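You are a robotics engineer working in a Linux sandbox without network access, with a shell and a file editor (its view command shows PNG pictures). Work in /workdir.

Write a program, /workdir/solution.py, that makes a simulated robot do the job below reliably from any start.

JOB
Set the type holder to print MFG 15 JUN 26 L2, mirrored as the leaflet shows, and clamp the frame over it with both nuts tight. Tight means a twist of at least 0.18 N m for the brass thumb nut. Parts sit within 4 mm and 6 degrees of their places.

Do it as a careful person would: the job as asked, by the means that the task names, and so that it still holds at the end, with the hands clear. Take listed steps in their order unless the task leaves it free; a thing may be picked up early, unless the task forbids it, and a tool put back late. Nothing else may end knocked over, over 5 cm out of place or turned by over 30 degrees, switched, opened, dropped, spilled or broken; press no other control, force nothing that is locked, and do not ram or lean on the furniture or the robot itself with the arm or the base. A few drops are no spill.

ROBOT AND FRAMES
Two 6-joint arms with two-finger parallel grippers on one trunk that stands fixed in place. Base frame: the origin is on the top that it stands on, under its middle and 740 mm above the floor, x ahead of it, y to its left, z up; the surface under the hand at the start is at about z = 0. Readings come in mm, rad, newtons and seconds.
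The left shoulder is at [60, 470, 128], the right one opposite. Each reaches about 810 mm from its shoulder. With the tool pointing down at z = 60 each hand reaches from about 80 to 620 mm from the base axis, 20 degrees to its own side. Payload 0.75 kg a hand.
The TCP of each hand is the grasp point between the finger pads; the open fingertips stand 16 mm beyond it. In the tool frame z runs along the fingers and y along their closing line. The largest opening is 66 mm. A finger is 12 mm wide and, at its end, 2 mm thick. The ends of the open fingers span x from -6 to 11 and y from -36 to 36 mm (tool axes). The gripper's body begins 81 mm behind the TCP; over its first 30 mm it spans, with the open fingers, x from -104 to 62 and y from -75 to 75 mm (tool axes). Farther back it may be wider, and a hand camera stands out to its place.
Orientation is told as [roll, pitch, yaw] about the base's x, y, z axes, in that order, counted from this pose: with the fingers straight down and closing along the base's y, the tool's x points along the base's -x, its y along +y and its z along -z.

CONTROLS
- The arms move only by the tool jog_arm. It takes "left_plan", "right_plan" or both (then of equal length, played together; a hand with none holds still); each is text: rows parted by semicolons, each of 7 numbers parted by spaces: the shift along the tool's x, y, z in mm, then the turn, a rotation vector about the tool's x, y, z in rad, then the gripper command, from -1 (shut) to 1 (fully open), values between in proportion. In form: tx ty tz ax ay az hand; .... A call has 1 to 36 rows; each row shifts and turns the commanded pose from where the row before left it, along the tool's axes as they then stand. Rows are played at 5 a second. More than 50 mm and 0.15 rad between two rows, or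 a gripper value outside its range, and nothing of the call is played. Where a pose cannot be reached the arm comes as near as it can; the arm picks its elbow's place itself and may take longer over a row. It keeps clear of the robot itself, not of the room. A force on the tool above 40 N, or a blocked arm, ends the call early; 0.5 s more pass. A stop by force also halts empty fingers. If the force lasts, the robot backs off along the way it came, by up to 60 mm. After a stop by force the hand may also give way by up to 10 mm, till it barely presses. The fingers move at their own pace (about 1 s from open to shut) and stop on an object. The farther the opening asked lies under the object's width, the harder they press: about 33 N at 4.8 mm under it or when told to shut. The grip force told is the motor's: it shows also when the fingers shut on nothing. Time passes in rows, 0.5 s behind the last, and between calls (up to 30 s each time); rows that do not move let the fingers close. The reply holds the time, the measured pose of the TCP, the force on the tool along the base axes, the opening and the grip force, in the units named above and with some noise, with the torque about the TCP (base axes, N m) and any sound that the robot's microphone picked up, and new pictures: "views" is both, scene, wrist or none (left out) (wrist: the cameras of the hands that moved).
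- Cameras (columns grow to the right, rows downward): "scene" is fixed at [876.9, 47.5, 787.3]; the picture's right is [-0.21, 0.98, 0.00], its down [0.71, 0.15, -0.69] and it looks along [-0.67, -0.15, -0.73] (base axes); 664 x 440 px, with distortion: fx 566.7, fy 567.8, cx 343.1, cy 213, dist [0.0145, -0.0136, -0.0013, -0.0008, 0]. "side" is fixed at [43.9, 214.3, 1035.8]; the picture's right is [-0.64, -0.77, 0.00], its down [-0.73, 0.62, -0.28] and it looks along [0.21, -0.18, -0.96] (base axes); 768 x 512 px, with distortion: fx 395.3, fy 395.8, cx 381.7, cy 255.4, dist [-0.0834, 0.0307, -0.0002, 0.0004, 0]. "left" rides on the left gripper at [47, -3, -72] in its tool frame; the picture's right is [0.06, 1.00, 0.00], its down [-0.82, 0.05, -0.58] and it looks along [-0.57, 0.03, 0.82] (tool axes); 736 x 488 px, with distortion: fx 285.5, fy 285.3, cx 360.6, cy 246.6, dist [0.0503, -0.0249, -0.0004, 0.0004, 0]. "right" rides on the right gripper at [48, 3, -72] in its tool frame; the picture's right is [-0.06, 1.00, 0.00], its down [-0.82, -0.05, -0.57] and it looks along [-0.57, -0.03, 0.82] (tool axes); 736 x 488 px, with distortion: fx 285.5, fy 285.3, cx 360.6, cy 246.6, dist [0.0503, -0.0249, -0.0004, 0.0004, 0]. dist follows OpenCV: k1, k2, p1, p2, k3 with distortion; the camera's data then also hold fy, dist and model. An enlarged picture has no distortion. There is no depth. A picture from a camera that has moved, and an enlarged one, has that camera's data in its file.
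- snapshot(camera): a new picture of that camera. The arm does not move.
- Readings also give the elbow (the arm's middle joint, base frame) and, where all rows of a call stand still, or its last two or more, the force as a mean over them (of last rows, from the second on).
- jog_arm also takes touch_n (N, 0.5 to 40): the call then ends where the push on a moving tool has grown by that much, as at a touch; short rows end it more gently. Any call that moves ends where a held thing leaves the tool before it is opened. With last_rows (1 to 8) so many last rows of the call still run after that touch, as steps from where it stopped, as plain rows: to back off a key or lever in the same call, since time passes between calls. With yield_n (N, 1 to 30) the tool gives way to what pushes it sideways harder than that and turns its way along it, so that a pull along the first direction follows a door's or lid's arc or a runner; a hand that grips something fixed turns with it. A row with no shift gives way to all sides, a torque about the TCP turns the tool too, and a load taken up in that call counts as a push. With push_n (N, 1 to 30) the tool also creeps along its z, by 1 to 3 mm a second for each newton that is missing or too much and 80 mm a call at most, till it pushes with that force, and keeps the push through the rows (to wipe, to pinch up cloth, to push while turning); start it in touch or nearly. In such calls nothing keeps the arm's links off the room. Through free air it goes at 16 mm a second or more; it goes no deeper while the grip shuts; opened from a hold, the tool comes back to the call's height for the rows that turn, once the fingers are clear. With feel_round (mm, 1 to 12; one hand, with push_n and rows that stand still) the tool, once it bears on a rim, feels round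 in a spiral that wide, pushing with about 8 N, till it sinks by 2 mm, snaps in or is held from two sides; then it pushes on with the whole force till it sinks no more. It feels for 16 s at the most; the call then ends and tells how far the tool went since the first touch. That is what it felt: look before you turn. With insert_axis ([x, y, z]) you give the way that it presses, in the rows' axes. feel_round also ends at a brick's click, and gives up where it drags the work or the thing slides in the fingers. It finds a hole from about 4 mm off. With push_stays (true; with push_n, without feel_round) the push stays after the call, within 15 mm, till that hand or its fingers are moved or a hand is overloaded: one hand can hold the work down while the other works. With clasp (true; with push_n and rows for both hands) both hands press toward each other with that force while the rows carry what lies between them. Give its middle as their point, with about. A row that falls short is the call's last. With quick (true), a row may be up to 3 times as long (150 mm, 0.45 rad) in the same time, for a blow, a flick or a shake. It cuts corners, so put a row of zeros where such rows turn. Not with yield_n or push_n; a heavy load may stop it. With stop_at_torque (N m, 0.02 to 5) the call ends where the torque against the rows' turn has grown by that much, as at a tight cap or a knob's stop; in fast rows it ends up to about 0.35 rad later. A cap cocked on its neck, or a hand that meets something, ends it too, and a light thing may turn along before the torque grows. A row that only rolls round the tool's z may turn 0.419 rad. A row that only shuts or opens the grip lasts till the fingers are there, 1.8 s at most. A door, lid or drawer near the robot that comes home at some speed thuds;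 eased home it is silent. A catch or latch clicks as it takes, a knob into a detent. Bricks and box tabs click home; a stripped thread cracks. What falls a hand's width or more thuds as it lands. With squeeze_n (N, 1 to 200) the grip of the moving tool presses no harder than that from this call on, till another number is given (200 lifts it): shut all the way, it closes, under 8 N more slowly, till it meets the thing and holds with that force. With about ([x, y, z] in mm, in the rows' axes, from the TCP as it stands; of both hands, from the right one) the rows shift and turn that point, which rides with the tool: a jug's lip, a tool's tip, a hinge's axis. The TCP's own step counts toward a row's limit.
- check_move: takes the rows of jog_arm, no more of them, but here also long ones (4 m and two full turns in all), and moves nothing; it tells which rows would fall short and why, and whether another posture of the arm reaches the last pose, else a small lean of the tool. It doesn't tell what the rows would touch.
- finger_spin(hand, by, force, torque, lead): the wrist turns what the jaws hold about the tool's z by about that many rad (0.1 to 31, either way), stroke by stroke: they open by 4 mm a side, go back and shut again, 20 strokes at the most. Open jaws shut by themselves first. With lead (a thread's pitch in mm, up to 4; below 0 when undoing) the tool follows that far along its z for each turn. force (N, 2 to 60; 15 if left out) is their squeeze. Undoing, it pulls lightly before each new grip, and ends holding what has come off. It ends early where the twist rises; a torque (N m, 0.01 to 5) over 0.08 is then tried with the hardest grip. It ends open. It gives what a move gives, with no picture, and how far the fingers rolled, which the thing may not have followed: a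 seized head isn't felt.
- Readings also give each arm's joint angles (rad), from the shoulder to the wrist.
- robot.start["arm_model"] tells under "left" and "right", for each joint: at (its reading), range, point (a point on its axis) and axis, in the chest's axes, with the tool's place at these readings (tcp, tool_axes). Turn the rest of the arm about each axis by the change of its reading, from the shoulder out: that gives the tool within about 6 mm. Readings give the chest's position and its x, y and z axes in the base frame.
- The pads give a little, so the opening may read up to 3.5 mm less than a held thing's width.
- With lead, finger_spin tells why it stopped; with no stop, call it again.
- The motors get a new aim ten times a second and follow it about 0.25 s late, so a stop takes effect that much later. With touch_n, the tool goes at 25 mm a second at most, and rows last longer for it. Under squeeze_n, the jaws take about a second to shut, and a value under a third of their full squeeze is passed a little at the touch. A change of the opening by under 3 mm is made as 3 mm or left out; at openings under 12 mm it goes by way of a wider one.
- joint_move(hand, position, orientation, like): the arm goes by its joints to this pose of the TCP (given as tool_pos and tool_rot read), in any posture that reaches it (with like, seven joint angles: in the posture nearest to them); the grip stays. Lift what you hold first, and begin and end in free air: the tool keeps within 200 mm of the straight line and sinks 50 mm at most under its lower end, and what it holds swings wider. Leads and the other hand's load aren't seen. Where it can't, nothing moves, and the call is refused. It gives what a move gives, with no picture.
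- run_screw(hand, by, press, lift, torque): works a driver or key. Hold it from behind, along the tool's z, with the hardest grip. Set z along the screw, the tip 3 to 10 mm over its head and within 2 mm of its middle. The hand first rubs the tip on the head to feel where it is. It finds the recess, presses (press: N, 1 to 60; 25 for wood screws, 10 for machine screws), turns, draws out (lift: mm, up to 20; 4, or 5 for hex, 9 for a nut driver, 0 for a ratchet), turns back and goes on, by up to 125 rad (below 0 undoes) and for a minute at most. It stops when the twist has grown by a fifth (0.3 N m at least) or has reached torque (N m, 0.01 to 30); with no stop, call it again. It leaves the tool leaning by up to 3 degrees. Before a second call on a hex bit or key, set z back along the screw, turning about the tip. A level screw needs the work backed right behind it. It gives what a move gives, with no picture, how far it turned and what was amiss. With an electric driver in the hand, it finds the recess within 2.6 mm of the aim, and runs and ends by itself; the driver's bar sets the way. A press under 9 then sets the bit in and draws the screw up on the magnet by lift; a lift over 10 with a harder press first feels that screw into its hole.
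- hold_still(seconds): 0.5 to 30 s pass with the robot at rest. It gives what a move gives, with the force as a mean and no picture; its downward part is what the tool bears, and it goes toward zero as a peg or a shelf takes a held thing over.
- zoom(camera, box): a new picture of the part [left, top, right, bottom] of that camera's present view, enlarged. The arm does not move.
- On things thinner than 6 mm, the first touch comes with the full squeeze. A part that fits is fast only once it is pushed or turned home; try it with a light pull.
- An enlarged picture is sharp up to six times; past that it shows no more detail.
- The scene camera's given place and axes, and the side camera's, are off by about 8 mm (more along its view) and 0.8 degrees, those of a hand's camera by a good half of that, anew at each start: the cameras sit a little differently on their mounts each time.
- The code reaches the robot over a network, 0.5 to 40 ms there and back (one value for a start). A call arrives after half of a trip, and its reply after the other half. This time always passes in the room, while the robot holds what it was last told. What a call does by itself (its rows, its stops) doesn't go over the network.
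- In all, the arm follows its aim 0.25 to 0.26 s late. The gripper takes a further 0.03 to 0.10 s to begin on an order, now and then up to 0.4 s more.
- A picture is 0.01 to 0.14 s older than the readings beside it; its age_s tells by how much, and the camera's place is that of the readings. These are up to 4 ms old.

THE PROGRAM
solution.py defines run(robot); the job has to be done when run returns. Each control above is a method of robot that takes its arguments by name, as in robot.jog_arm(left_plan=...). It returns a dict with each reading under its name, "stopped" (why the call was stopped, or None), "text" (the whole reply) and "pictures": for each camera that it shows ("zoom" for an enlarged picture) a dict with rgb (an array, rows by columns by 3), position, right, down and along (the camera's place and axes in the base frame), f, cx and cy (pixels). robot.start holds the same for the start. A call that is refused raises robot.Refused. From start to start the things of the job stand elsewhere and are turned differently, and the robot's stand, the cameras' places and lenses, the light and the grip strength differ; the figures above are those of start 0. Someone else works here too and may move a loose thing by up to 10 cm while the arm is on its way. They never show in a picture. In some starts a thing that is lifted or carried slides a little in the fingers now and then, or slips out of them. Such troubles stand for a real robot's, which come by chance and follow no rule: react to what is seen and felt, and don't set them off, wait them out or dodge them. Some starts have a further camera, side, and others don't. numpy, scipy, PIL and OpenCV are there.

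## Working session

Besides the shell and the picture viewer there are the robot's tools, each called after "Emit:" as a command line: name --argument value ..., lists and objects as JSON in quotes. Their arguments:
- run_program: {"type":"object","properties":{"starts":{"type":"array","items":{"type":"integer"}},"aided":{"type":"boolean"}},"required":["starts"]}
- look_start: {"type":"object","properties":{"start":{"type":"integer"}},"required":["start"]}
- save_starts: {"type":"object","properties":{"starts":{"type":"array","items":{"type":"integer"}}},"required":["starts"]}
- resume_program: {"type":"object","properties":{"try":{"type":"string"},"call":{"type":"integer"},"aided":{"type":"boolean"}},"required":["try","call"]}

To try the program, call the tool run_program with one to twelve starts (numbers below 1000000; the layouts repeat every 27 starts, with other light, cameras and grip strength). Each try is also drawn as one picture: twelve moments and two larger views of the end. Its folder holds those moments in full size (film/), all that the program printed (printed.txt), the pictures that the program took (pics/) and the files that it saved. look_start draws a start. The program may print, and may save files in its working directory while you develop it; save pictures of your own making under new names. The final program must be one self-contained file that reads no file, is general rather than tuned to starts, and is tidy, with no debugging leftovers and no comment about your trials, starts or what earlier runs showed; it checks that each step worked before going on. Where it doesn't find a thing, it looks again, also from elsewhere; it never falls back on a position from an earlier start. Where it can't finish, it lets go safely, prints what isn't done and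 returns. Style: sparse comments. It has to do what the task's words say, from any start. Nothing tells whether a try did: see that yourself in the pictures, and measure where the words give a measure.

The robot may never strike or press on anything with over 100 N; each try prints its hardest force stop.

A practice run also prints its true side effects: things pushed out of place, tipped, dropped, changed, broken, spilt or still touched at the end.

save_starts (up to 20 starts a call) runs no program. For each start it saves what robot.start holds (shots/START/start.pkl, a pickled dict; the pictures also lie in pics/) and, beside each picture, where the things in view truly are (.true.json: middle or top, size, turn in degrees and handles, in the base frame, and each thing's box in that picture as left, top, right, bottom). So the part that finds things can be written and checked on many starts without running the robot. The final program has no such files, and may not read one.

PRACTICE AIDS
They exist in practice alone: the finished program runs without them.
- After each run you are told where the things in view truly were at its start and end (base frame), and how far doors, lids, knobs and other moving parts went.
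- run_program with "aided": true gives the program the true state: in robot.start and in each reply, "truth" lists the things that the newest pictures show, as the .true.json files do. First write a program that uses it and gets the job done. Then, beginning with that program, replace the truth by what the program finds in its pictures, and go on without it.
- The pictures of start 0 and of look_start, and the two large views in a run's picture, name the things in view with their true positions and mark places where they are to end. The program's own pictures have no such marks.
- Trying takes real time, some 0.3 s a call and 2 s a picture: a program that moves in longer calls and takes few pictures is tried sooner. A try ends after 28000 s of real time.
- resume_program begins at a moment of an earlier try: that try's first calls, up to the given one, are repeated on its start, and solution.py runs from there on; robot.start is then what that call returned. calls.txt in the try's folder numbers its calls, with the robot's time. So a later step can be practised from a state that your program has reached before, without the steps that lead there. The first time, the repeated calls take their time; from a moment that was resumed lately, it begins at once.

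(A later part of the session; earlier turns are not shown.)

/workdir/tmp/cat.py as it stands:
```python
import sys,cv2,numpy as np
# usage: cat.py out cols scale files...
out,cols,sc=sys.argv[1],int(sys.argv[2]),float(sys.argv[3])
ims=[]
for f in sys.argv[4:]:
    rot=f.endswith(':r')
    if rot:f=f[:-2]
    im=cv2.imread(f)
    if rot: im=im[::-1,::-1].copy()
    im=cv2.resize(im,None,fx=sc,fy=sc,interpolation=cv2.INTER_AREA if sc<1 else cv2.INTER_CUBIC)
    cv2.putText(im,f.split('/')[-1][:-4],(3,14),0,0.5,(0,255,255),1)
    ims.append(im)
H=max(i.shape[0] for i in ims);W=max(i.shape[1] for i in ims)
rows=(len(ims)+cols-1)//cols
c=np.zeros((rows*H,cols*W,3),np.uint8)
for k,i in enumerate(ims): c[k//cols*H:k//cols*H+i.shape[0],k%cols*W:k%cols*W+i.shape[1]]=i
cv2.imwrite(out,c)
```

View /workdir/tmp/a.png

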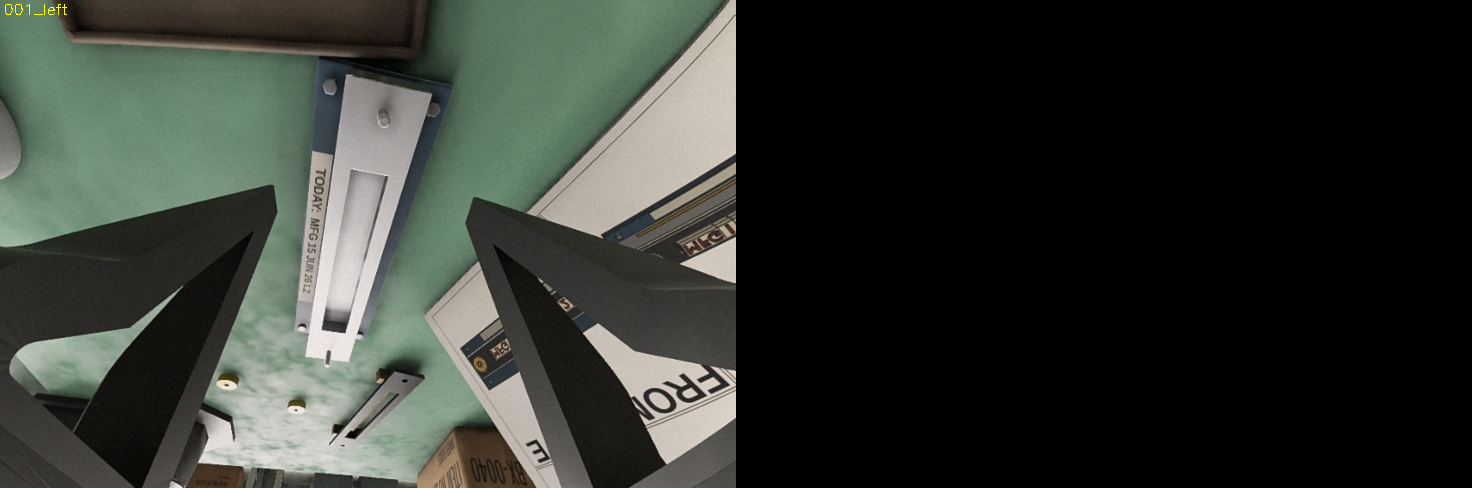

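```bash
cd /workdir; mkdir -p dev; cat > dev/x0.py <<'E'
import numpy as np, cv2, time, os, pickle
from scipy.spatial.transform import Rotation as Ro
np.set_printoptions(precision=2,suppress=True,linewidth=200)
R0=np.diag([-1.,1,-1])
def rot(v): return cv2.Rodrigues(np.asarray(v,float))[0]
def rvec(R): return Ro.from_matrix(R).as_rotvec()
def down(yaw,tilt=0.): return rot([0,0,yaw])@R0@rot([0,tilt,0])
class Kin:
    def __init__(s,m,chest):
        k=[0,1,3,4,5,6]
        s.at=np.array(m['at'])[k]; s.pt=np.array(m['point'])[k]+chest
        s.ax=np.array(m['axis'])[k]; s.ax/=np.linalg.norm(s.ax,axis=1)[:,None]
        s.p=np.array(m['tcp'])+chest; u,_,v=np.linalg.svd(np.array(m['tool_axes']).T); s.R=u@v
    def fk(s,q,jac=False):
        R=np.eye(3);t=np.zeros(3);A=[];P=[]
        for a,p,d in zip(s.ax,s.pt,q-s.at):
            A.append(R@a);P.append(R@p+t)
            r=rot(a*d); t=t+R@(p-r@p); R=R@r
        p=R@s.p+t
        if jac:
            A=np.array(A);return p,R@s.R,np.vstack([np.cross(A,p-np.array(P)).T,A.T])
        return p,R@s.R
    def ik(s,p,R,q):
        q=np.array(q,float)
        for _ in range(30):
            a,B,J=s.fk(q,True)
            d=np.linalg.solve(J,np.r_[p-a,rvec(R@B.T)])
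            q+=d*min(1,0.3/max(1e-9,abs(d).max()))
            if abs(d).max()<1e-7:break
        return q
LOG=[]
class Arm:
    def __init__(s,robot,h):
        s.robot,s.h=robot,h; s.r=robot.start
        s.k=Kin(robot.start['arm_model'][h],np.array([0,0,127.8]))
        s.p,s.R=s.read(); s.g=1
    def read(s):
        return np.array(s.r[s.h+'_tool_pos']),Ro.from_euler('xyz',s.r[s.h+'_tool_rot']).as_matrix()@R0
    def joints(s): return np.array(s.r[s.h+'_joint angles'])[[0,1,3,4,5,6]]
    def play(s,poses,g=None,tag='',**k):
        if g is not None:s.g=g
        out=[]
        for p,R in poses:
            out.append(' '.join('%.5f'%v for v in [*(s.R.T@(p-s.p)),*rvec(s.R.T@R),s.g]))
            s.p,s.R=p,R
        k.setdefault('views','none')
        s.r=s.robot.jog_arm(**{s.h+'_plan':';'.join(out)},**k)
        s.log(tag)
        return s.r
    def log(s,tag):
        LOG.append(dict(tag=tag,h=s.h,cmd=(s.p,s.R),read=s.read(),qc=s.k.ik(s.p,s.R,s.joints()),q=s.k.ik(*s.read(),s.joints()),r={a:b for a,b in s.r.items() if a!='pictures'}))
        if s.r['stopped']:print('STOP',tag,s.r['stopped'])
    def go(s,p,R,g=None,step=35,rs=0.13,**k):
        p=np.array(p,float);rv=rvec(s.R.T@R)
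        n=int(max(1,np.ceil(np.linalg.norm(p-s.p)/step),np.ceil(np.linalg.norm(rv)/rs)))
        return s.play([(s.p+(p-s.p)*i/n,s.R@rot(rv*i/n)) for i in range(1,n+1)],g,**k)
    def zoom(s,box,tag=''):
        r=s.robot.zoom(camera=s.h,box=box);s.r=r;s.log('zoom '+tag);LOG[-1]['pic']=r['pictures']['zoom'];return r['pictures']['zoom']
    def snap(s,tag=''):
        r=s.robot.snapshot(camera=s.h);s.r=r;s.log('snap '+tag);LOG[-1]['pic']=r['pictures'][s.h];return r['pictures'][s.h]
def save(): pickle.dump(LOG,open('log.pkl','wb'))
E
cat dev/x0.py > solution.py; cat >> solution.py <<'E'
def run(robot):
    L,Rr=Arm(robot,'left'),Arm(robot,'right')
    Rr.go([280,-400,260],down(0.4))
    L.go([270,40,250],down(-np.pi/2))
    L.go([270,10,110],down(-np.pi/2))
    q=L.k.ik(L.p,L.R,L.joints())
    for i in range(4): L.go(L.p,L.R,tag='wait')
    for j in range(6):
        for i,s in enumerate([1]*7+[-1]*14+[1]*7):
            q[j]+=s*[0.002,0.002,0.002,0.003,0.003,0.005][j]
            L.go(*L.k.fk(q),tag='j%d'%j)
            if i in (6,20,27): L.snap('j%d'%j)
    for p,y,t in [([270,10,110],-1.57,0),([270,-30,90],-1.57,-0.3),([270,60,100],-1.3,0),([230,-20,170],0,0),([200,-20,130],0,-0.4),([280,0,200],-1.57,0.3),([280,-30,150],-0.8,0)]:
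        L.go(p,down(y,t),tag='view'); L.snap(); L.zoom([160,30,560,295])
    L.go([220,200,200],down(-1.41)); L.snap(); L.zoom([160,30,560,295])
    L.go([237,238,90],down(-1.41)); L.snap(); L.zoom([260,100,460,232])
    L.go([237,238,70],down(-1.41,-0.6)); L.snap(); L.zoom([260,120,460,252])
    for g in (0.5,0,-0.4,-1):
        L.go(L.p,L.R,g);L.snap('g')
    save()
E
```

```text
(no output)
```

Emit:
run_program --starts '[0]' --aided true

```text
start 0: the program crashed; ended at 15 s after 15 calls; force stops 0; side effects: none; picture: runs/006_start0/film.png
truly, at the start (base frame, mm): mfg type middle [237.0, 238.0, 19.0], turned -81.0 degrees; figure one type middle [135.0, 163.0, 19.0], turned -81.0 degrees; figure five type middle [200.0, 114.0, 19.0], turned -81.0 degrees; june type middle [173.0, 286.0, 19.0], turned -81.0 degrees; figure two type middle [117.0, 278.0, 19.0], turned -81.0 degrees; figure six type middle [255.0, 123.0, 19.0], turned -81.0 degrees; letter l type middle [182.0, 229.0, 19.0], turned -81.0 degrees; figure two type middle [246.0, 180.0, 19.0], turned -81.0 degrees; clamp frame middle [365.0, -340.0, 17.0], turned -101.0 degrees; brass thumb nut middle [166.0, -306.0, 6.0], turned 48.0 degrees; brass thumb nut middle [260.0, -358.0, 6.0], turned 91.0 degrees; leaflet middle [524.0, 52.0, 133.0], turned -105.0 degrees; july type middle [191.0, 172.0, 19.0], turned -81.0 degrees; type case middle [186.0, 200.0, 6.0], turned -81.0 degrees; exp type middle [144.0, 106.0, 19.0], turned -81.0 degrees; figure three type middle [228.0, 295.0, 19.0], turned -81.0 degrees
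truly, at the end (base frame, mm): mfg type middle [237.0, 238.0, 19.0], turned -81.0 degrees; figure one type middle [135.0, 163.0, 19.0], turned -81.0 degrees; figure five type middle [200.0, 114.0, 19.0], turned -81.0 degrees; june type middle [173.0, 286.0, 19.0], turned -81.0 degrees; figure two type middle [117.0, 278.0, 19.0], turned -81.0 degrees; figure six type middle [255.0, 123.0, 19.0], turned -81.0 degrees; letter l type middle [182.0, 229.0, 19.0], turned -81.0 degrees; figure two type middle [246.0, 180.0, 19.0], turned -81.0 degrees; clamp frame middle [365.0, -340.0, 17.0], turned -101.0 degrees; brass thumb nut middle [166.0, -306.0, 6.0], turned 48.0 degrees; brass thumb nut middle [260.0, -358.0, 6.0], turned 91.0 degrees; exp type middle [144.0, 106.0, 19.0], turned -81.0 degrees; july type middle [191.0, 172.0, 19.0], turned -81.0 degrees; type case middle [186.0, 200.0, 6.0], turned -81.0 degrees; leaflet middle [524.0, 52.0, 133.0], turned -105.0 degrees; figure seven type middle [126.0, 220.0, 19.0], turned -81.0 degrees
Traceback (most recent call last):
  File "solution.py", line 73, in run
    if i in (6,20,27): L.snap('j%d'%j)
                       ~~~~~~^^^^^^^^^
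  File "solution.py", line 60, in snap
    r=s.robot.snapshot(camera=s.h);s.r=r;s.log('snap '+tag);LOG[-1]['pic']=r['pictures'][s.h];return r['pictures'][s.h]
                                         ~~~~~^^^^^^^^^^^^^
  File "solution.py", line 51, in log
    LOG.append(dict(tag=tag,h=s.h,cmd=(s.p,s.R),read=s.read(),qc=s.k.ik(s.p,s.R,s.joints()),q=s.k.ik(*s.read(),s.joints()),r={a:b for a,b in s.r.items() if a!='pictures'}))
                                                     ~~~~~~^^
  File "solution.py", line 38, in read
    return np.array(s.r[s.h+'_tool_pos']),Ro.from_euler('xyz',s.r[s.h+'_tool_rot']).as_matrix()@R0
                    ~~~^^^^^^^^^^^^^^^^^
KeyError: 'left_tool_pos'
```

```bash
cd /workdir; sed -i "s/;s.r=r;s.log('zoom/;s.log('zoom/; s/;s.r=r;s.log('snap/;s.log('snap/" dev/x0.py solution.py; grep -n "def zoom" -A4 solution.py
```

```text
57:    def zoom(s,box,tag=''):
58-        r=s.robot.zoom(camera=s.h,box=box);s.log('zoom '+tag);LOG[-1]['pic']=r['pictures']['zoom'];return r['pictures']['zoom']
59-    def snap(s,tag=''):
60-        r=s.robot.snapshot(camera=s.h);s.log('snap '+tag);LOG[-1]['pic']=r['pictures'][s.h];return r['pictures'][s.h]
61-def save(): pickle.dump(LOG,open('log.pkl','wb'))
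```

Emit:
run_program --starts '[0]' --aided true

```text
start 0: the program ran to its end; ended at 153 s after 231 calls; force stops 0; side effects: none; picture: runs/007_start0/film.png
truly, at the start (base frame, mm): mfg type middle [237.0, 238.0, 19.0], turned -81.0 degrees; figure one type middle [135.0, 163.0, 19.0], turned -81.0 degrees; figure five type middle [200.0, 114.0, 19.0], turned -81.0 degrees; june type middle [173.0, 286.0, 19.0], turned -81.0 degrees; figure two type middle [117.0, 278.0, 19.0], turned -81.0 degrees; figure six type middle [255.0, 123.0, 19.0], turned -81.0 degrees; letter l type middle [182.0, 229.0, 19.0], turned -81.0 degrees; figure two type middle [246.0, 180.0, 19.0], turned -81.0 degrees; clamp frame middle [365.0, -340.0, 17.0], turned -101.0 degrees; brass thumb nut middle [166.0, -306.0, 6.0], turned 48.0 degrees; brass thumb nut middle [260.0, -358.0, 6.0], turned 91.0 degrees; leaflet middle [524.0, 52.0, 133.0], turned -105.0 degrees; july type middle [191.0, 172.0, 19.0], turned -81.0 degrees; type case middle [186.0, 200.0, 6.0], turned -81.0 degrees; exp type middle [144.0, 106.0, 19.0], turned -81.0 degrees; figure three type middle [228.0, 295.0, 19.0], turned -81.0 degrees
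truly, at the end (base frame, mm): mfg type middle [237.0, 238.0, 19.0], turned -81.0 degrees; figure one type middle [134.0, 161.0, 19.0], turned -81.0 degrees; figure five type middle [200.0, 114.0, 19.0], turned -81.0 degrees; june type middle [173.0, 286.0, 19.0], turned -81.0 degrees; figure two type middle [117.0, 278.0, 19.0], turned -81.0 degrees; figure six type middle [255.0, 123.0, 19.0], turned -81.0 degrees; letter l type middle [182.0, 229.0, 19.0], turned -81.0 degrees; figure two type middle [246.0, 180.0, 19.0], turned -81.0 degrees; clamp frame middle [365.0, -340.0, 17.0], turned -101.0 degrees; brass thumb nut middle [166.0, -306.0, 6.0], turned 48.0 degrees; brass thumb nut middle [260.0, -358.0, 6.0], turned 91.0 degrees; type case middle [186.0, 200.0, 6.0], turned -81.0 degrees; july type middle [191.0, 171.0, 19.0], turned -80.0 degrees; figure seven type middle [126.0, 220.0, 19.0], turned -81.0 degrees; exp type middle [144.0, 106.0, 19.0], turned -81.0 degrees; figure three type middle [228.0, 295.0, 19.0], turned -81.0 degrees
```

```bash
cd /workdir; ls runs/007_start0; cat runs/007_start0/printed.txt; python3 - <<'E'
import pickle,numpy as np,cv2
np.set_printoptions(precision=1,suppress=True,linewidth=220)
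L=pickle.load(open('runs/007_start0/log.pkl','rb'))
for e in L[:7]: print(e['tag'],(e['qc']-e['q'])*1000,e['read'][0]-e['cmd'][0],e['r'][e['h']+'_force'])
for j in range(6):
    E=[e for e in L if e['tag']=='j%d'%j]
    print(j,'cmd',np.array([e['qc'][j]-E[0]['qc'][j] for e in E])*1000)
    print('  err',np.array([e['qc'][j]-e['q'][j] for e in E])*1000)
for e in L:
    if e['tag']=='view': print((e['qc']-e['q'])*1000,e['read'][0]-e['cmd'][0],e['r'][e['h']+'_force'])
P=[e['pic']['rgb'][:,:,::-1] for e in L if 'pic' in e]
print(len(P))
for i,p in enumerate(P): cv2.imwrite('tmp/p%02d.png'%i,p)
E
python3 tmp/cat.py tmp/a.png 3 0.85 tmp/p{19,21,23,25,27,29,32,34,35,36,37,39}.png
```

```text
calls.txt
film
film.png
log.pkl
pics
printed.txt
solution.py
 [ 12.   -0.1  -1.4 -14.7   7.    5.4] [ 1.1  0.5 -0.4] [5.3, 2.2, 3.1]
 [  1.1  10.  -15.5   7.4   6.7 -10.7] [1.  2.4 0.3] [-6.3, 12.7, -7.1]
 [ 3.   8.7  5.7  5.4 -2.   0.5] [2.8 0.1 6.1] [1.6, -0.3, 3.3]
wait [3.  7.4 4.9 5.4 0.1 0.5] [ 2.9 -0.1  5.2] [0.6, -0.2, 3.3]
wait [ 2.5  6.   6.6  6.2 -2.1 -0.1] [ 2.8 -0.1  5. ] [0.7, 0.3, 2.6]
wait [ 2.6  6.3  5.5  6.2 -1.2 -0.1] [2.8 0.  4.8] [1.1, 0.8, 3.1]
wait [ 2.4  6.4  4.9  6.2 -0.8 -0.3] [2.7 0.  4.7] [0.9, 0.0, 2.3]
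0 cmd [  0.   2.   4.   6.   8.  10.  12.  10.   8.   6.   4.   2.   0.  -2.  -4.  -6.  -8. -10. -12. -14. -16. -14. -12. -10.  -8.  -6.  -4.  -2.]
  err [ 2.5  3.5  4.3  6.6  6.5  4.1  4.9  2.8  0.8 -1.4 -3.5 -5.5 -5.7 -5.5 -4.6 -6.5 -7.4 -9.5 -8.6 -8.4 -6.  -3.8 -1.8  0.2  1.8  3.4  2.6  4.4]
1 cmd [  0.   2.   4.   6.   8.  10.  12.  10.   8.   6.   4.   2.   0.  -2.  -4.  -6.  -8. -10. -12. -14. -16. -14. -12. -10.  -8.  -6.  -4.  -2.]
  err [  0.1   2.9   4.6   3.1   3.4   5.7   8.1   4.8   2.7   0.4  -1.4  -3.   -6.1  -7.1 -10.1 -11.2 -13.3 -16.3 -18.4 -20.9 -21.7 -20.  -16.  -13.7 -11.8  -9.1  -7.9  -6.4]
2 cmd [  0.   2.   4.   6.   8.  10.  12.  10.   8.   6.   4.   2.   0.  -2.  -4.  -6.  -8. -10. -12. -14. -16. -14. -12. -10.  -8.  -6.  -4.  -2.]
  err [-0.8  5.   7.   6.9  8.4 12.   9.9  7.1  3.   0.6 -0.9 -2.7 -4.1 -0.7 -1.2 -2.1  2.8  0.3 -1.4 -4.7 -2.9  0.3  1.4  1.9  5.4  1.2  4.5  6.5]
3 cmd [  0.   3.   6.   9.  12.  15.  18.  15.  12.   9.   6.   3.   0.  -3.  -6.  -9. -12. -15. -18. -21. -24. -21. -18. -15. -12.  -9.  -6.  -3.]
  err [11.3 14.3 13.8 12.2 15.2  8.7 12.7  9.7  6.7  4.6  1.6 -1.4  5.8  3.6  0.6  2.7 -0.3  5.3  2.3 -0.7  8.1  6.9  8.1 11.1 11.4 14.4 12.  11.8]
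4 cmd [  0.   3.   6.   9.  12.  15.  18.  15.  12.   9.   6.   3.   0.  -3.  -6.  -9. -12. -15. -18. -21. -24. -21. -18. -15. -12.  -9.  -6.  -3.]
  err [-6.  -3.2 -0.2  4.6 -3.2 -0.7  1.9 -1.1 -4.  -7.6 -6.7 -6.1 -3.7 -6.  -9.1 -0.  -3.  -6.   5.2  2.5 -0.4  2.3  5.3  8.3 -2.2  0.5  4.9  7.6]
5 cmd [  0.   5.  10.  15.  20.  25.  30.  25.  20.  15.  10.   5.   0.  -5. -10. -15. -20. -25. -30. -35. -40. -35. -30. -25. -20. -15. -10.  -5.]
  err [  0.2   3.7   7.3  -0.2   4.7   5.2  10.1   5.3   0.2  -5.4  -8.2 -13.2  -5.2  -8.2 -11.7  -9.6 -14.7  -5.8 -10.1 -15.1 -11.2  -4.2  -0.5  -0.2   4.7  -4.8   0.5   1.9]
[-2.2 -3.6  1.3  8.5 -1.6  2.7] [ 0.5  0.3 -1.4] [-0.6, 0.0, 1.0]
[ -6.9 -21.3   9.6  16.   -5.6 -16.2] [-0.8 -0.8 -8.9] [4.6, -12.3, -0.6]
[ -4.8 -12.2   1.2   3.9   7.7   5.2] [-0.6 -2.  -5.3] [5.0, -9.6, -0.8]
[ -1.4   5.6 -12.   10.2   4.7   4.5] [ 0.8  1.7 -0.7] [-4.4, 13.7, -4.1]
[ -0.2 -21.5   7.7   1.   -1.8   5.4] [ 0.3 -1.4 -8.4] [1.4, -14.0, 0.5]
[ -33.2  -47.9  102.8    2.6   46.1 -329.2] [-17.9  -4.1 -13.3] [-2.8, 5.4, 0.0]
[ -34.8  104.1 -261.9   82.3  268.8 -321.5] [ -0.2  -6.8 -20.3] [6.3, -16.6, 1.8]
42
```

View /workdir/tmp/a.png

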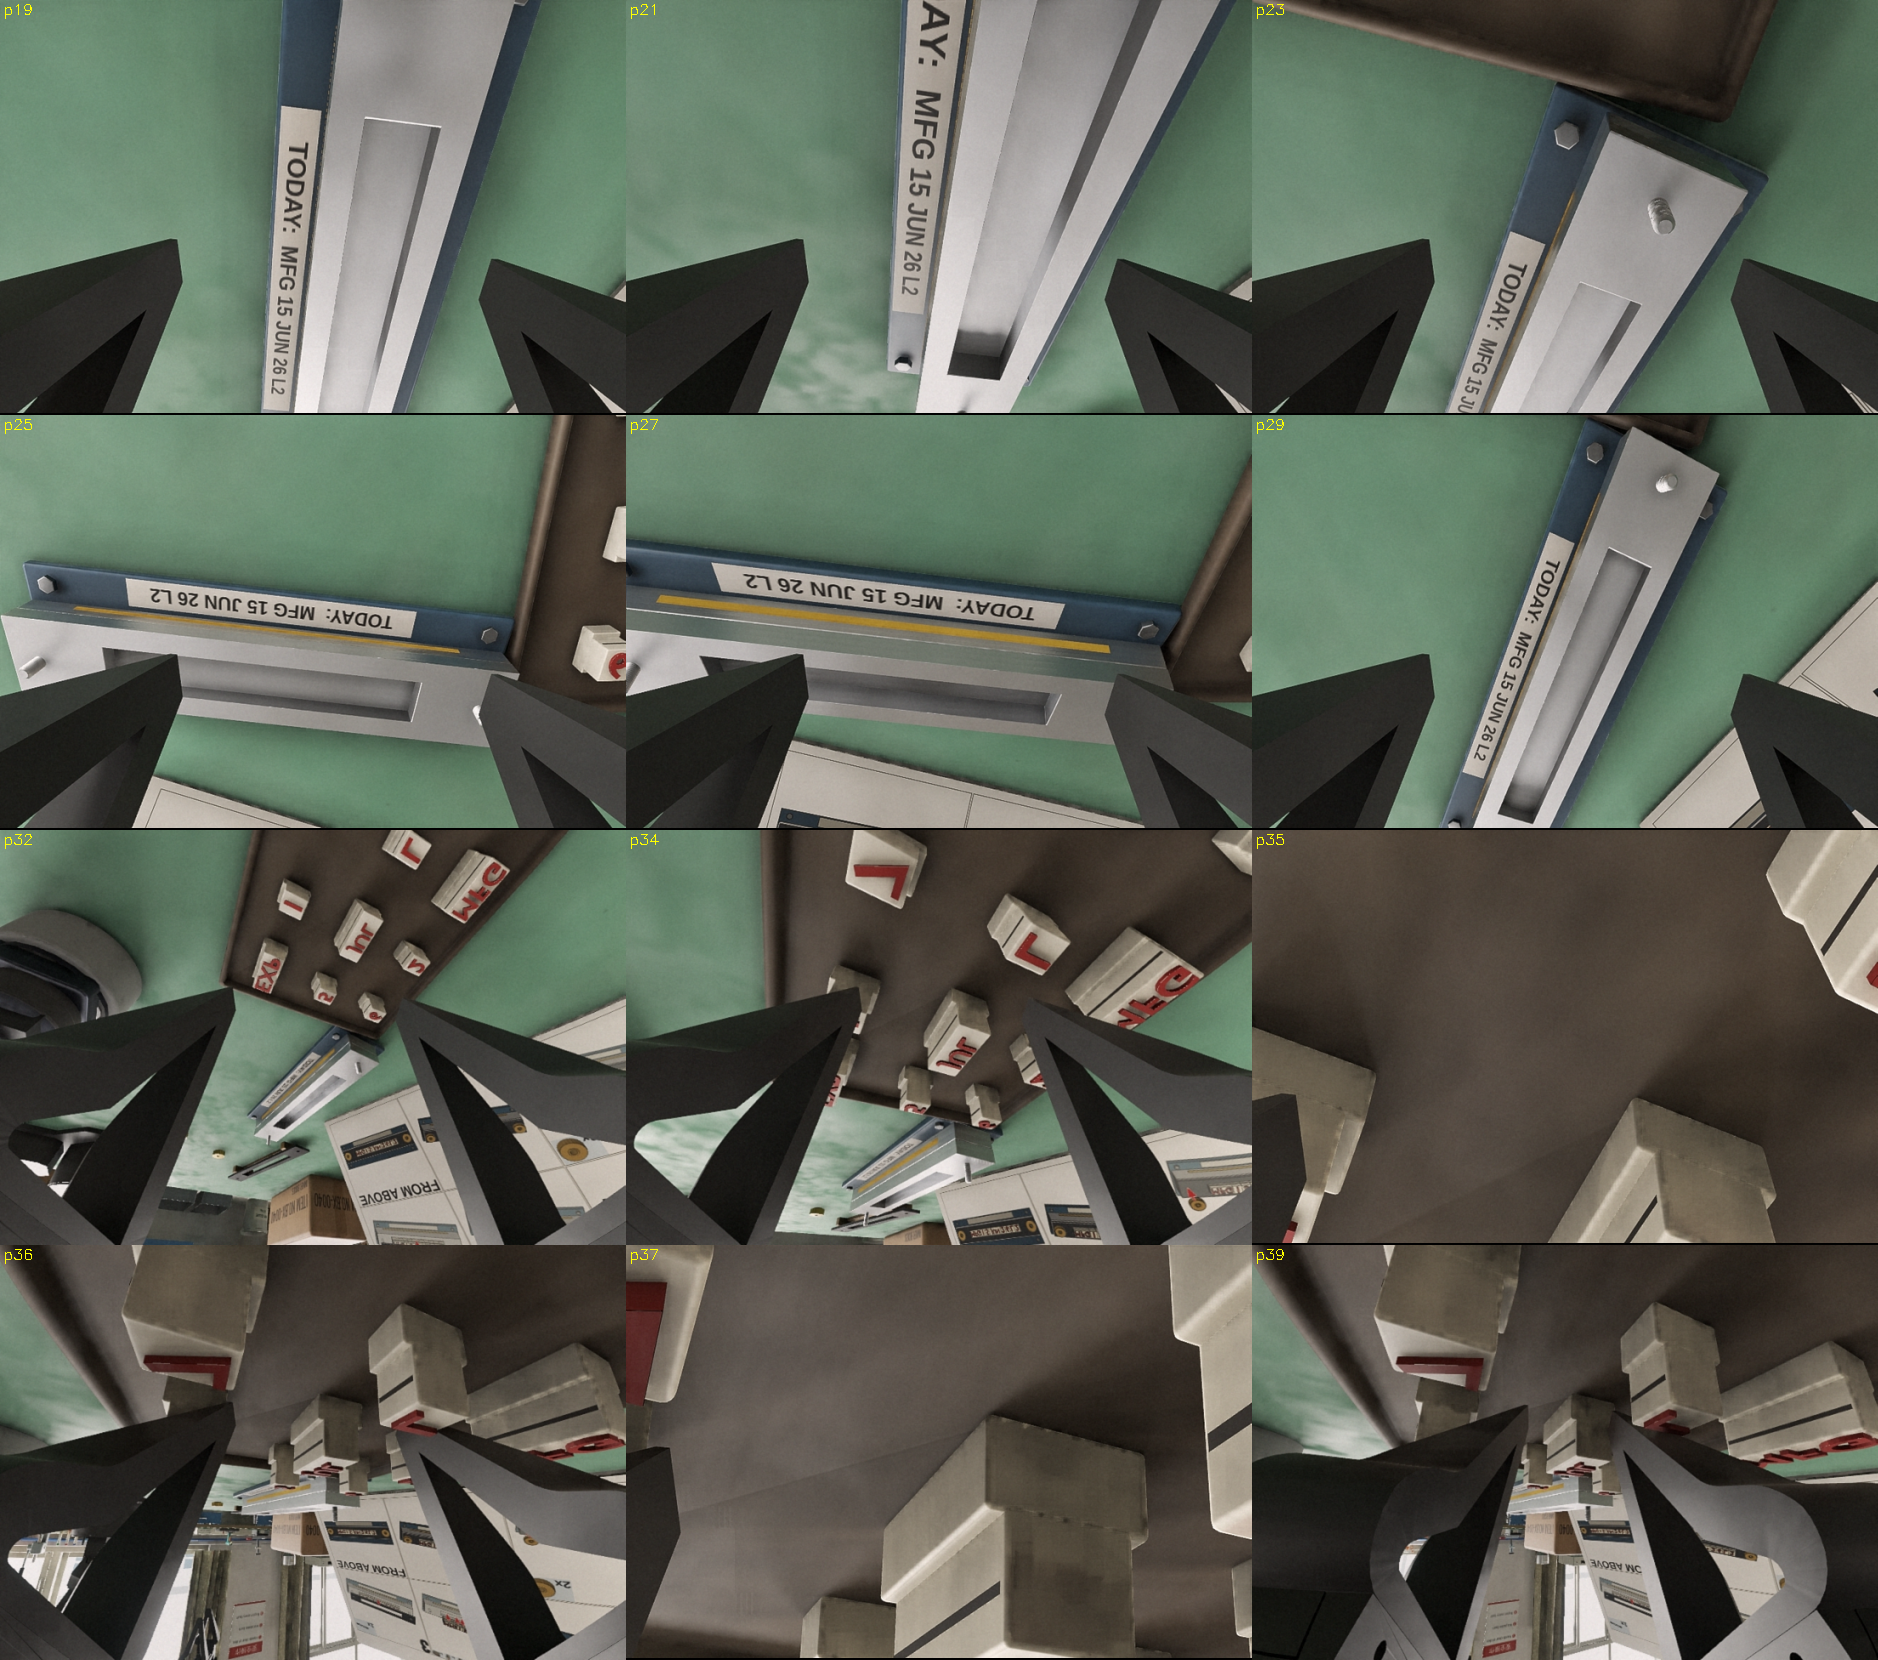

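```bash
cd /workdir; python3 - <<'E'
import pickle,numpy as np,cv2,sys
sys.path.insert(0,'dev')
from x0 import *
np.set_printoptions(precision=1,suppress=True,linewidth=220,formatter={'float':lambda x:'%6.1f'%x})
L=pickle.load(open('runs/007_start0/log.pkl','rb'))
st=pickle.load(open('shots/0/start.pkl','rb'))
K=Kin(st['arm_model']['left'],np.array([0,0,127.8]))
for j in (0,4):
    E=[e for e in L if e['tag']=='j%d'%j]
    for e in E:
        _,_,J=K.fk(e['q'],True)
        w=np.r_[np.array(e['r']['left_force'])/1000,e['r']['left_moment']]
        print('%5.1f'%((e['qc'][j]-E[0]['qc'][j])*1000),(e['q']-E[0]['qc'])*1000,e['read'][0]-e['cmd'][0],np.degrees(rvec(e['read'][1]@e['cmd'][1].T)),-J.T@w)
for e in L:
    if e['tag']=='view' and 'short' in e['r']['text']: print(e['r']['text'][-600:])
print([e['r']['text'] for e in L if e['tag']=='view'][-2][-700:])
print(max(abs(np.array(e['r'][e['h']+'_joint angles'])[[0,1,3,4,5,6]]-e['q']).max() for e in L if e['h']=='left'))
E
```

```text
  0.0 [  -2.5   -6.4   -4.6   -6.3    0.5    2.2] [   2.7    0.0    4.6] [  -0.4   -0.6    0.2] [   0.4    1.4    1.3    0.2    0.4    0.1]
  2.0 [  -1.5   -5.7   -4.3   -6.3   -0.4    3.2] [   3.2    0.1    4.2] [  -0.4   -0.6    0.3] [   0.2    1.2    1.0    0.1    0.2    0.1]
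  4.0 [  -0.3   -2.5   -4.2   -7.3    5.6    4.5] [   3.3    1.6    2.5] [   0.1   -0.4    0.4] [   0.2   -0.1   -1.7    0.0   -1.4   -0.1]
  6.0 [  -0.6   -1.6   -4.6   -5.8    6.9    4.0] [   4.0    2.1    2.2] [   0.2   -0.3    0.6] [   0.3   -0.4   -2.1    0.1   -1.5   -0.1]
  8.0 [   1.5   -0.6   -4.1   -6.7    7.1    4.2] [   4.0    2.3    1.5] [   0.3   -0.3    0.6] [   0.4   -0.2   -1.3    0.2   -1.0    0.0]
 10.0 [   5.9   -0.5   -3.8   -7.3    3.3    3.6] [   3.3    1.2    1.4] [   0.1   -0.4    0.4] [  -0.0    1.0    0.8   -0.0    0.2    0.0]
 12.0 [   7.1   -0.7   -3.1   -8.3    0.1    3.0] [   4.1    1.0    1.3] [  -0.0   -0.5    0.4] [   0.8    0.8    1.2    0.3    0.5    0.0]
 10.0 [   7.2   -1.2   -2.0   -8.3   -0.5    3.1] [   3.0    0.7    1.2] [  -0.0   -0.5    0.3] [   0.6    0.6    0.9    0.2    0.4   -0.0]
  8.0 [   7.2   -0.3   -3.2   -8.3   -0.2    3.1] [   2.2    0.1    1.1] [  -0.0   -0.5    0.2] [   0.4    0.6    1.4    0.1    0.8    0.0]
  6.0 [   7.4   -0.4   -3.0   -8.3   -0.3    3.3] [   1.2   -0.3    1.1] [  -0.0   -0.5    0.0] [  -0.0    0.7    0.5   -0.1    0.1   -0.0]
  4.0 [   7.5    0.3   -4.2   -8.1    4.6    3.4] [  -0.1   -0.1    1.1] [   0.2   -0.4   -0.1] [   0.2   -0.0   -1.4    0.1   -1.1   -0.0]
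  2.0 [   7.5    0.3   -4.2   -8.1    4.6    3.4] [  -1.1   -0.6    1.1] [   0.2   -0.4   -0.2] [  -0.0    0.2   -0.4    0.0   -0.4   -0.1]
  0.0 [   5.7   -0.2   -3.1   -8.1    4.0    1.6] [  -1.2   -0.5    1.0] [   0.2   -0.4   -0.3] [  -0.2   -0.1   -1.1   -0.1   -0.8   -0.1]
 -2.0 [   3.5    1.8   -6.7   -4.2    1.9    0.9] [  -1.3   -1.9    1.1] [  -0.1   -0.3   -0.3] [  -0.0    0.9    1.5    0.1    0.7    0.0]
 -4.0 [   0.6    0.6   -4.0   -3.8   -0.5    1.9] [  -1.0   -1.6    0.9] [  -0.1   -0.3   -0.2] [  -0.2    1.2    1.2   -0.1    0.3   -0.0]
 -6.0 [   0.5    0.8   -4.1   -3.8   -0.6    1.8] [  -1.8   -2.0    0.8] [  -0.1   -0.3   -0.3] [  -0.1    0.9    1.0   -0.0    0.4   -0.1]
 -8.0 [  -0.6    0.0   -2.7   -7.3    1.6    0.2] [  -2.0   -1.3    0.8] [   0.1   -0.4   -0.5] [  -0.0    0.2   -0.7   -0.0   -0.6    0.0]
-10.0 [  -0.5    0.4   -3.3   -7.7    2.8    0.3] [  -2.9   -1.6    0.8] [   0.2   -0.4   -0.6] [  -0.5   -0.3   -1.2   -0.2   -0.9    0.0]
-12.0 [  -3.4    1.2   -5.0   -7.7    3.7   -0.5] [  -2.4   -1.6    0.9] [   0.2   -0.4   -0.6] [  -0.2   -0.8   -1.7   -0.1   -1.0   -0.0]
-14.0 [  -5.6    0.8   -3.7   -7.7    2.7    1.2] [  -2.3   -1.5    0.7] [   0.2   -0.4   -0.5] [   0.2   -0.4   -1.4   -0.1   -1.0   -0.1]
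-16.0 [ -10.0    0.8   -4.6   -4.6    1.8    1.4] [  -1.6   -1.6    1.0] [   0.0   -0.3   -0.3] [  -0.8    0.4    0.0   -0.3   -0.2   -0.1]
-14.0 [ -10.2    1.0   -4.7   -4.6    1.6    1.3] [  -0.6   -1.2    0.9] [   0.0   -0.3   -0.2] [  -0.4    0.5    0.5   -0.1    0.1    0.0]
-12.0 [ -10.2    1.0   -4.4   -4.6    1.3    1.3] [   0.3   -0.7    0.8] [   0.0   -0.3   -0.1] [  -0.0    1.1    1.3    0.0    0.5    0.0]
-10.0 [ -10.2    1.0   -4.4   -4.6    1.3    1.3] [   1.2   -0.3    0.8] [   0.0   -0.3    0.0] [  -0.1    0.9    1.3    0.1    0.6    0.0]
 -8.0 [  -9.8    0.9   -2.9   -8.5    3.6    0.1] [   2.3    1.1    0.4] [   0.3   -0.4    0.0] [   0.5   -0.9   -2.0    0.2   -1.2    0.1]
 -6.0 [  -9.4    1.8   -4.5   -9.4    6.1    0.6] [   3.2    1.7    0.4] [   0.4   -0.4    0.2] [   0.3   -1.1   -2.5    0.1   -1.5    0.1]
 -4.0 [  -6.6    1.5   -3.8   -8.0    5.3    3.2] [   2.6    1.4    0.4] [   0.3   -0.3    0.3] [   0.0    0.4   -0.4    0.1   -0.6   -0.0]
 -2.0 [  -6.4    1.7   -4.1   -7.2    3.7    3.4] [   3.4    1.3    0.4] [   0.2   -0.3    0.4] [   0.1    0.3   -0.4    0.1   -0.6   -0.0]
  0.0 [   0.5    5.3   -3.2   -9.5    6.0    3.6] [   1.2    1.2   -1.7] [   0.6   -0.3    0.1] [   0.3   -1.5   -2.6    0.2   -1.5   -0.0]
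  3.0 [   0.7    5.0   -3.1   -9.5    6.2    3.8] [   1.4    0.6   -1.6] [   0.5   -0.4    0.1] [   0.2    0.1   -0.2    0.2   -0.2   -0.0]
  6.0 [   0.7    5.0   -3.1   -9.5    6.2    3.8] [   1.6    0.1   -1.6] [   0.3   -0.4    0.1] [   0.0   -0.1    0.2    0.1    0.2    0.0]
  9.0 [   0.7    4.4   -0.6   -9.5    4.4    3.8] [   1.8   -0.3   -2.0] [   0.2   -0.5    0.1] [   0.2    0.2    0.7    0.1    0.5    0.0]
 12.0 [   0.4    4.7   -1.1   -7.7   15.2    3.2] [   1.0    1.0   -2.0] [   0.5   -0.2    0.1] [  -0.2   -0.7   -1.9    0.0   -1.3    0.0]
 15.0 [   0.4    5.0   -2.0   -7.7   15.7    3.3] [   1.3    0.3   -1.9] [   0.4   -0.3    0.1] [  -0.1   -0.7   -1.8    0.0   -1.2   -0.0]
 18.0 [   0.3    5.5   -2.9   -7.7   16.1    3.2] [   1.6   -0.3   -1.9] [   0.2   -0.4    0.1] [  -0.3    0.5    0.7    0.0    0.3    0.0]
 15.0 [   0.3    5.5   -2.9   -7.7   16.1    3.2] [   1.4    0.2   -1.9] [   0.4   -0.3    0.1] [  -0.3    0.5    0.9   -0.0    0.4    0.0]
 12.0 [   0.5    5.4   -2.6   -7.7   16.0    3.3] [   1.0    0.8   -1.9] [   0.5   -0.2    0.1] [  -0.2   -1.0   -1.7   -0.0   -1.0    0.0]
  9.0 [   0.4    5.8   -3.7   -7.7   16.6    3.2] [   0.9    1.2   -1.8] [   0.7   -0.2    0.1] [   0.4   -1.0   -1.9    0.2   -1.1   -0.0]
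  6.0 [   0.7    6.8   -6.1   -7.5   12.7    3.4] [   1.0    0.5   -1.6] [   0.6   -0.2    0.1] [   0.7    0.1   -0.3    0.2   -0.3    0.0]
  3.0 [   1.1    5.0   -3.4   -8.5    9.1    4.1] [   0.8    0.9   -1.5] [   0.6   -0.3    0.1] [   0.2   -0.1   -0.6    0.0   -0.5    0.0]
  0.0 [  -0.0    5.5   -5.2   -6.5    3.7    2.7] [   1.3    0.2   -1.2] [   0.4   -0.2    0.1] [  -0.5    0.1   -0.2   -0.2   -0.2   -0.0]
 -3.0 [   0.9    5.5   -5.3   -8.3    3.0    3.8] [   1.1    0.5   -1.2] [   0.5   -0.3    0.1] [   0.3    0.0   -0.2    0.0   -0.2   -0.0]
 -6.0 [   0.7    5.7   -5.6   -8.3    3.1    3.6] [   1.0    1.0   -1.2] [   0.7   -0.2    0.1] [   0.1   -0.6   -2.1    0.0   -1.5    0.1]
 -9.0 [   0.6    6.4   -5.6   -6.5   -9.0    3.3] [   1.4   -0.7   -1.6] [   0.2   -0.3    0.1] [  -0.1    1.0    2.0   -0.1    1.2   -0.1]
-12.0 [   0.6    6.4   -5.6   -6.5   -9.0    3.3] [   1.2   -0.2   -1.6] [   0.4   -0.2    0.1] [  -0.2   -0.2   -0.7   -0.1   -0.5    0.0]
-15.0 [   0.6    6.4   -5.6   -6.5   -9.0    3.3] [   0.9    0.4   -1.6] [   0.5   -0.2    0.1] [   0.0    0.1   -0.4   -0.0   -0.4    0.0]
-18.0 [   0.9    4.9    2.2   -7.3  -23.2    3.9] [   1.1    0.0   -3.1] [   0.3   -0.3    0.1] [   0.0    0.6    2.2   -0.0    1.6    0.0]
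-21.0 [   0.8    4.5    2.8   -7.3  -23.5    3.8] [   0.8    0.7   -3.1] [   0.4   -0.3    0.1] [   0.1   -0.4   -0.4    0.0   -0.1    0.0]
-24.0 [   1.0    4.3    3.1   -7.3  -23.6    4.0] [   0.5    1.2   -3.1] [   0.6   -0.2    0.1] [  -0.1   -0.4   -0.5   -0.1   -0.2    0.0]
-21.0 [   1.0    4.3    2.9   -7.3  -23.3    4.0] [   0.7    0.7   -3.0] [   0.4   -0.3    0.1] [   0.4   -0.4   -0.4    0.1   -0.1    0.0]
-18.0 [   1.0    4.3    2.9   -7.3  -23.3    4.0] [   1.0    0.1   -3.0] [   0.3   -0.3    0.1] [   0.3    0.4    1.9    0.1    1.4    0.0]
-15.0 [   1.0    4.3    2.9   -7.3  -23.3    4.0] [   1.2   -0.4   -3.0] [   0.1   -0.4    0.1] [   0.1    0.2    1.9    0.0    1.5   -0.0]
-12.0 [   2.2    4.9    1.8   -7.7   -9.8    5.1] [  -0.0    1.0   -3.0] [   0.6   -0.2    0.1] [   0.3   -0.9   -1.5    0.1   -0.8   -0.1]
 -9.0 [   2.2    4.8    1.6   -7.7   -9.5    5.1] [   0.2    0.5   -2.9] [   0.5   -0.3    0.1] [  -0.0   -0.6   -0.8    0.0   -0.3   -0.0]
 -6.0 [   2.1    4.1    2.8   -7.3  -10.9    4.9] [   0.5   -0.1   -2.9] [   0.3   -0.3    0.1] [  -0.1   -0.0   -0.3    0.0   -0.2   -0.1]
 -3.0 [   2.0    4.6    1.9   -7.3  -10.6    4.8] [   0.8   -0.7   -2.9] [   0.1   -0.4    0.1] [  -0.5    0.9    2.0   -0.1    1.2   -0.1]
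eft hand out of reach, approached as far as the arm can: row 11 (row 11: joint 5 at its end (1 is at the shoulder); short by 5.0 mm and 0.07 rad)
right_tool_pos: [278.6, -400.9, 259.1]
right_tool_rot: [0.017, -0.005, 0.396]
right_force: [0.4, 0.3, 0.3]
right_moment: [0.0, -0.02, -0.02]
right_grip_width: 66.0
right_finger_force: 0.1
right_joint angles: [0.29, -0.428, 0.0, 1.887, 0.017, 1.677, -0.103]
right_elbow: [-6.9, -490.1, 426.1]
left joints allow a turn about the tool's z of: [2.793, -3.142]
chest position: [-0.0, 0.0, 127.8]
chest axes: [[1.0, 0.0, 0.0], [0.0, 1.0, 0.0], [0.0, 0.0, 1.0]]
t_joint angles: [1.21, 0.915, 0.0, 0.253, -0.129, 2.149, -0.119]
left_elbow: [156.9, 214.1, 264.0]
left hand out of reach, approached as far as the arm can: row 11 (row 11: joint 5 at its end (1 is at the shoulder); short by 5.0 mm and 0.07 rad)
right_tool_pos: [278.6, -400.9, 259.1]
right_tool_rot: [0.017, -0.005, 0.396]
right_force: [0.4, 0.3, 0.3]
right_moment: [0.0, -0.02, -0.02]
right_grip_width: 66.0
right_finger_force: 0.1
right_joint angles: [0.29, -0.428, 0.0, 1.887, 0.017, 1.677, -0.103]
right_elbow: [-6.9, -490.1, 426.1]
left joints allow a turn about the tool's z of: [2.793, -3.142]
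chest position: [-0.0, 0.0, 127.8]
chest axes: [[1.0, 0.0, 0.0], [0.0, 1.0, 0.0], [0.0, 0.0, 1.0]]
0.1027762384860178
```

```bash
cd /workdir; cat > dev/meas.py <<'E'
import numpy as np, cv2, json, pickle
from scipy.optimize import least_squares
from scipy.ndimage import map_coordinates
np.set_printoptions(precision=2,suppress=True,linewidth=200)
def rot(v): return cv2.Rodrigues(np.asarray(v,float))[0]
def load(path):
    d=json.load(open(path[:-4]+'.json')); d['rgb']=cv2.imread(path)[:,:,::-1].copy(); return d
def camR(d):
    R=np.array([d['right'],d['down'],d['along']]).T; u,_,v=np.linalg.svd(R); return u@v
def proj(d,Pc):
    x,y=Pc[...,0]/Pc[...,2],Pc[...,1]/Pc[...,2]
    if 'dist' in d:
        k1,k2,p1,p2,k3=d['dist'];r=x*x+y*y;s=1+k1*r+k2*r*r+k3*r**3
        x,y=x*s+2*p1*x*y+p2*(r+2*x*x),y*s+p1*(r+2*y*y)+2*p2*x*y
    return np.stack([d['f']*x+d['cx'],d.get('fy',d['f'])*y+d['cy']],-1)
def ray(d,uv):
    K=np.array([[d['f'],0,d['cx']],[0,d.get('fy',d['f']),d['cy']],[0,0,1]])
    n=cv2.undistortPoints(np.array(uv,float).reshape(-1,1,2),K,np.array(d.get('dist',np.zeros(5)),float)).reshape(-1,2)
    return np.c_[n,np.ones(len(n))]@camR(d).T
def onz(d,uv,z):
    r=ray(d,uv);p=np.array(d['position']);return p+r*((z-p[2])/r[:,2])[:,None]
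def tri(obs):
    A=np.zeros((3,3));b=np.zeros(3)
    for d,uv in obs:
        r=ray(d,[uv])[0];r/=np.linalg.norm(r);M=np.eye(3)-np.outer(r,r);A+=M;b+=M@np.array(d['position'])
    return np.linalg.solve(A,b)
def search(img,uv,tn,r):
    n=np.stack([-tn[:,1],tn[:,0]],1); s=np.arange(-r-1,r+1.01,0.5)
    pr=0
    for k in (-2,-1,0,1,2):
        q=(uv+k*tn)[:,None]+s[None,:,None]*n[:,None]
        pr=pr+cv2.remap(img,q[...,0].astype(np.float32),q[...,1].astype(np.float32),cv2.INTER_CUBIC,borderMode=cv2.BORDER_REPLICATE)/5
    g=np.linalg.norm(pr[:,2:]-pr[:,:-2],axis=2); s=s[1:-1]
    w=g*np.exp(-0.5*(s/(r*0.8))**2)
    i=np.clip(w.argmax(1),1,len(s)-2);a=np.arange(len(i))
    for _ in range(2): i=np.clip(i+np.argmax([g[a,i-1],g[a,i],g[a,i+1]],0)-1,1,len(s)-2)
    den=g[a,i-1]-2*g[a,i]+g[a,i+1]
    o=s[i]+0.25*np.clip((g[a,i-1]-g[a,i+1])/np.minimum(den,-1e-6),-2,2)
    return uv+o[:,None]*n,n,g[a,i]
def bundle(views,poses,model,dims,fixed=(),radii=(8,5,3,2,2),gmin=4):
    """model(dims,campos)-> list of (A,B) segments ; poses: (R,t) object->camera"""
    names=[k for k in dims if k not in fixed]; dims=dict(dims)
    imgs=[cv2.GaussianBlur(v['rgb'].astype(np.float32),(0,0),0.7) for v in views]
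    for r in radii:
        obs=[]
        for v,im,(R,t) in zip(views,imgs,poses):
            c=-R.T@t; S=np.array(model(dims,c),float); I=[];T=[]
            for k,(a,b) in enumerate(S):
                e=proj(v,np.array([a,b])@R.T+t); n=int(np.clip(np.linalg.norm(e[1]-e[0])/8,1,40))
                I+=[k]*n;T+=list((np.arange(n)+.5)/n*0.9+0.05)
            I=np.array(I);T=np.array(T)[:,None]
            P=S[I,0]*(1-T)+S[I,1]*T; uv=proj(v,P@R.T+t); tn=proj(v,(P+1e-3*(S[I,1]-S[I,0]))@R.T+t)-uv; tn/=np.linalg.norm(tn,axis=1)[:,None]
            H,W=im.shape[:2]; ok=(uv>5).all(1)&(uv[:,0]<W-5)&(uv[:,1]<H-5)
            q,n,g=search(im,uv,tn,r); ok&=g>gmin
            if 'mask' in v: ok&=v['mask'][np.clip(uv[:,1].astype(int),0,H-1),np.clip(uv[:,0].astype(int),0,W-1)]
            obs.append((c,I[ok],T[ok],q[ok],n[ok]))
        def unpack(x):
            d=dict(dims); d.update(zip(names,x[:len(names)]))
            return d,[(R@rot(y[:3]/100),t+y[3:]) for (R,t),y in zip(poses,x[len(names):].reshape(-1,6))]
        def res(x):
            d,ps=unpack(x);out=[]
            for v,(R,t),(c,I,T,q,n) in zip(views,ps,obs):
                S=np.array(model(d,c),float);P=S[I,0]*(1-T)+S[I,1]*T
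                out.append(((proj(v,P@R.T+t)-q)*n).sum(1))
            return np.concatenate(out+[0.02*(x[:len(names)]-x0[:len(names)])])
        x0=np.r_[[dims[k] for k in names],np.zeros(6*len(views))]
        s=least_squares(res,x0,loss='cauchy',f_scale=max(0.3,r/6),max_nfev=25)
        dims,poses=unpack(s.x)
    print('med',np.median(abs(s.fun)),{k:round(float(v),2) for k,v in dims.items()})
    return dims,poses
def draw(v,pose,model,dims):
    im=v['rgb'][:,:,::-1].copy();R,t=pose
    for a,b in np.array(model(dims,-R.T@t),float):
        P=(a+(b-a)*np.linspace(0,1,20)[:,None])@R.T+t
        if P[:,2].min()>5: cv2.polylines(im,[np.round(proj(v,P)*16).astype(np.int32)],False,(0,0,255),1,cv2.LINE_AA,4)
    return im
def pnp(v,P,uv):
    K=np.array([[v['f'],0,v['cx']],[0,v.get('fy',v['f']),v['cy']],[0,0,1]])
    _,r,t=cv2.solvePnP(np.array(P,float),np.array(uv,float),K,np.array(v.get('dist',np.zeros(5)),float),flags=cv2.SOLVEPNP_SQPNP)
    return rot(r.ravel()),t.ravel()
E
python3 - <<'E'
import sys;sys.path.insert(0,'dev')
from meas import *
P='runs/004_start0/pics/%03d_zoom.png'
a,b,c=load(P%1),load(P%12),load(P%16)
ra=lambda x,y:(735-x,485-y); rb=lambda x,y:(x-736,y-972); rc=lambda x,y:(x-768,y-512)
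pts={'top near left':[ra(6,275),rb(1371,1161),rc(909,881+0)],
'slot far left':[ra(163,177),rb(1249,1206),rc(1001,843)],
'slot near left':[ra(149,244),rb(1257,1162),rc(1026,877)],
'slot far right':[ra(589,184),rb(872,1142),rc(1256,641)],
'slot near right':[ra(595,250),rb(885,1102),rc(1286,674)],
'stud left':[ra(49,200),rb(1335,1177),rc(961,895)],
'stud right':[ra(690,209),rb(803,1086),rc(1325,604)],
'bolt near left':[ra(55,314),None,rc(1001,970)],
'bolt near right':[ra(683,321),None,rc(1363,678)],
'base near right':[ra(716,351),None,rc(1390,680)],
'top near right':[ra(729,285),rb(785,1065),rc(1373,631)],
'top far left':[ra(45,146),rb(1361,1244),rc(909,881)],
}
for k,v in pts.items():
    print(k,tri([(d,u) for d,u in zip((b,c),v[1:]) if u]) if v[1] else '', onz(c,[v[2]],36),onz(a,[v[0]],36))
E
```

```text
top near left [306.51  82.82  78.05] [[319.01  84.43  36.  ]] [[273.71  77.42  36.  ]]
slot far left [305.45  35.43  35.32] [[305.75  39.92  36.  ]] [[303.31  29.25  36.  ]]
slot near left [284.45  36.57  37.88] [[285.49  41.56  36.  ]] [[280.98  30.57  36.  ]]
slot far right [ 305.66 -123.5    34.41] [[ 305.31 -118.37   36.  ]] [[ 293.19 -127.51   36.  ]]
slot near right [ 283.61 -123.34   34.5 ] [[ 283.35 -118.12   36.  ]] [[ 271.15 -125.91   36.  ]]
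stud left [294.22  67.82  49.46] [[298.2   70.21  36.  ]] [[297.33  68.76  36.  ]]
stud right [ 294.76 -155.76   50.02] [[ 298.31 -156.53   36.  ]] [[ 282.8  -162.98   36.  ]]
bolt near left  [[258.6   78.83  36.  ]] [[261.14  58.07  36.  ]]
bolt near right  [[ 258.15 -144.91   36.  ]] [[ 248.16 -151.92   36.  ]]
base near right  [[ 249.09 -154.08   36.  ]] [[ 239.14 -160.82   36.  ]]
top near right [ 273.27 -170.22   34.89] [[ 273.   -164.82   36.  ]] [[ 257.94 -170.5    36.  ]]
top far left [317.55  81.28  39.45] [[319.01  84.43  36.  ]] [[316.62  74.88  36.  ]]
```

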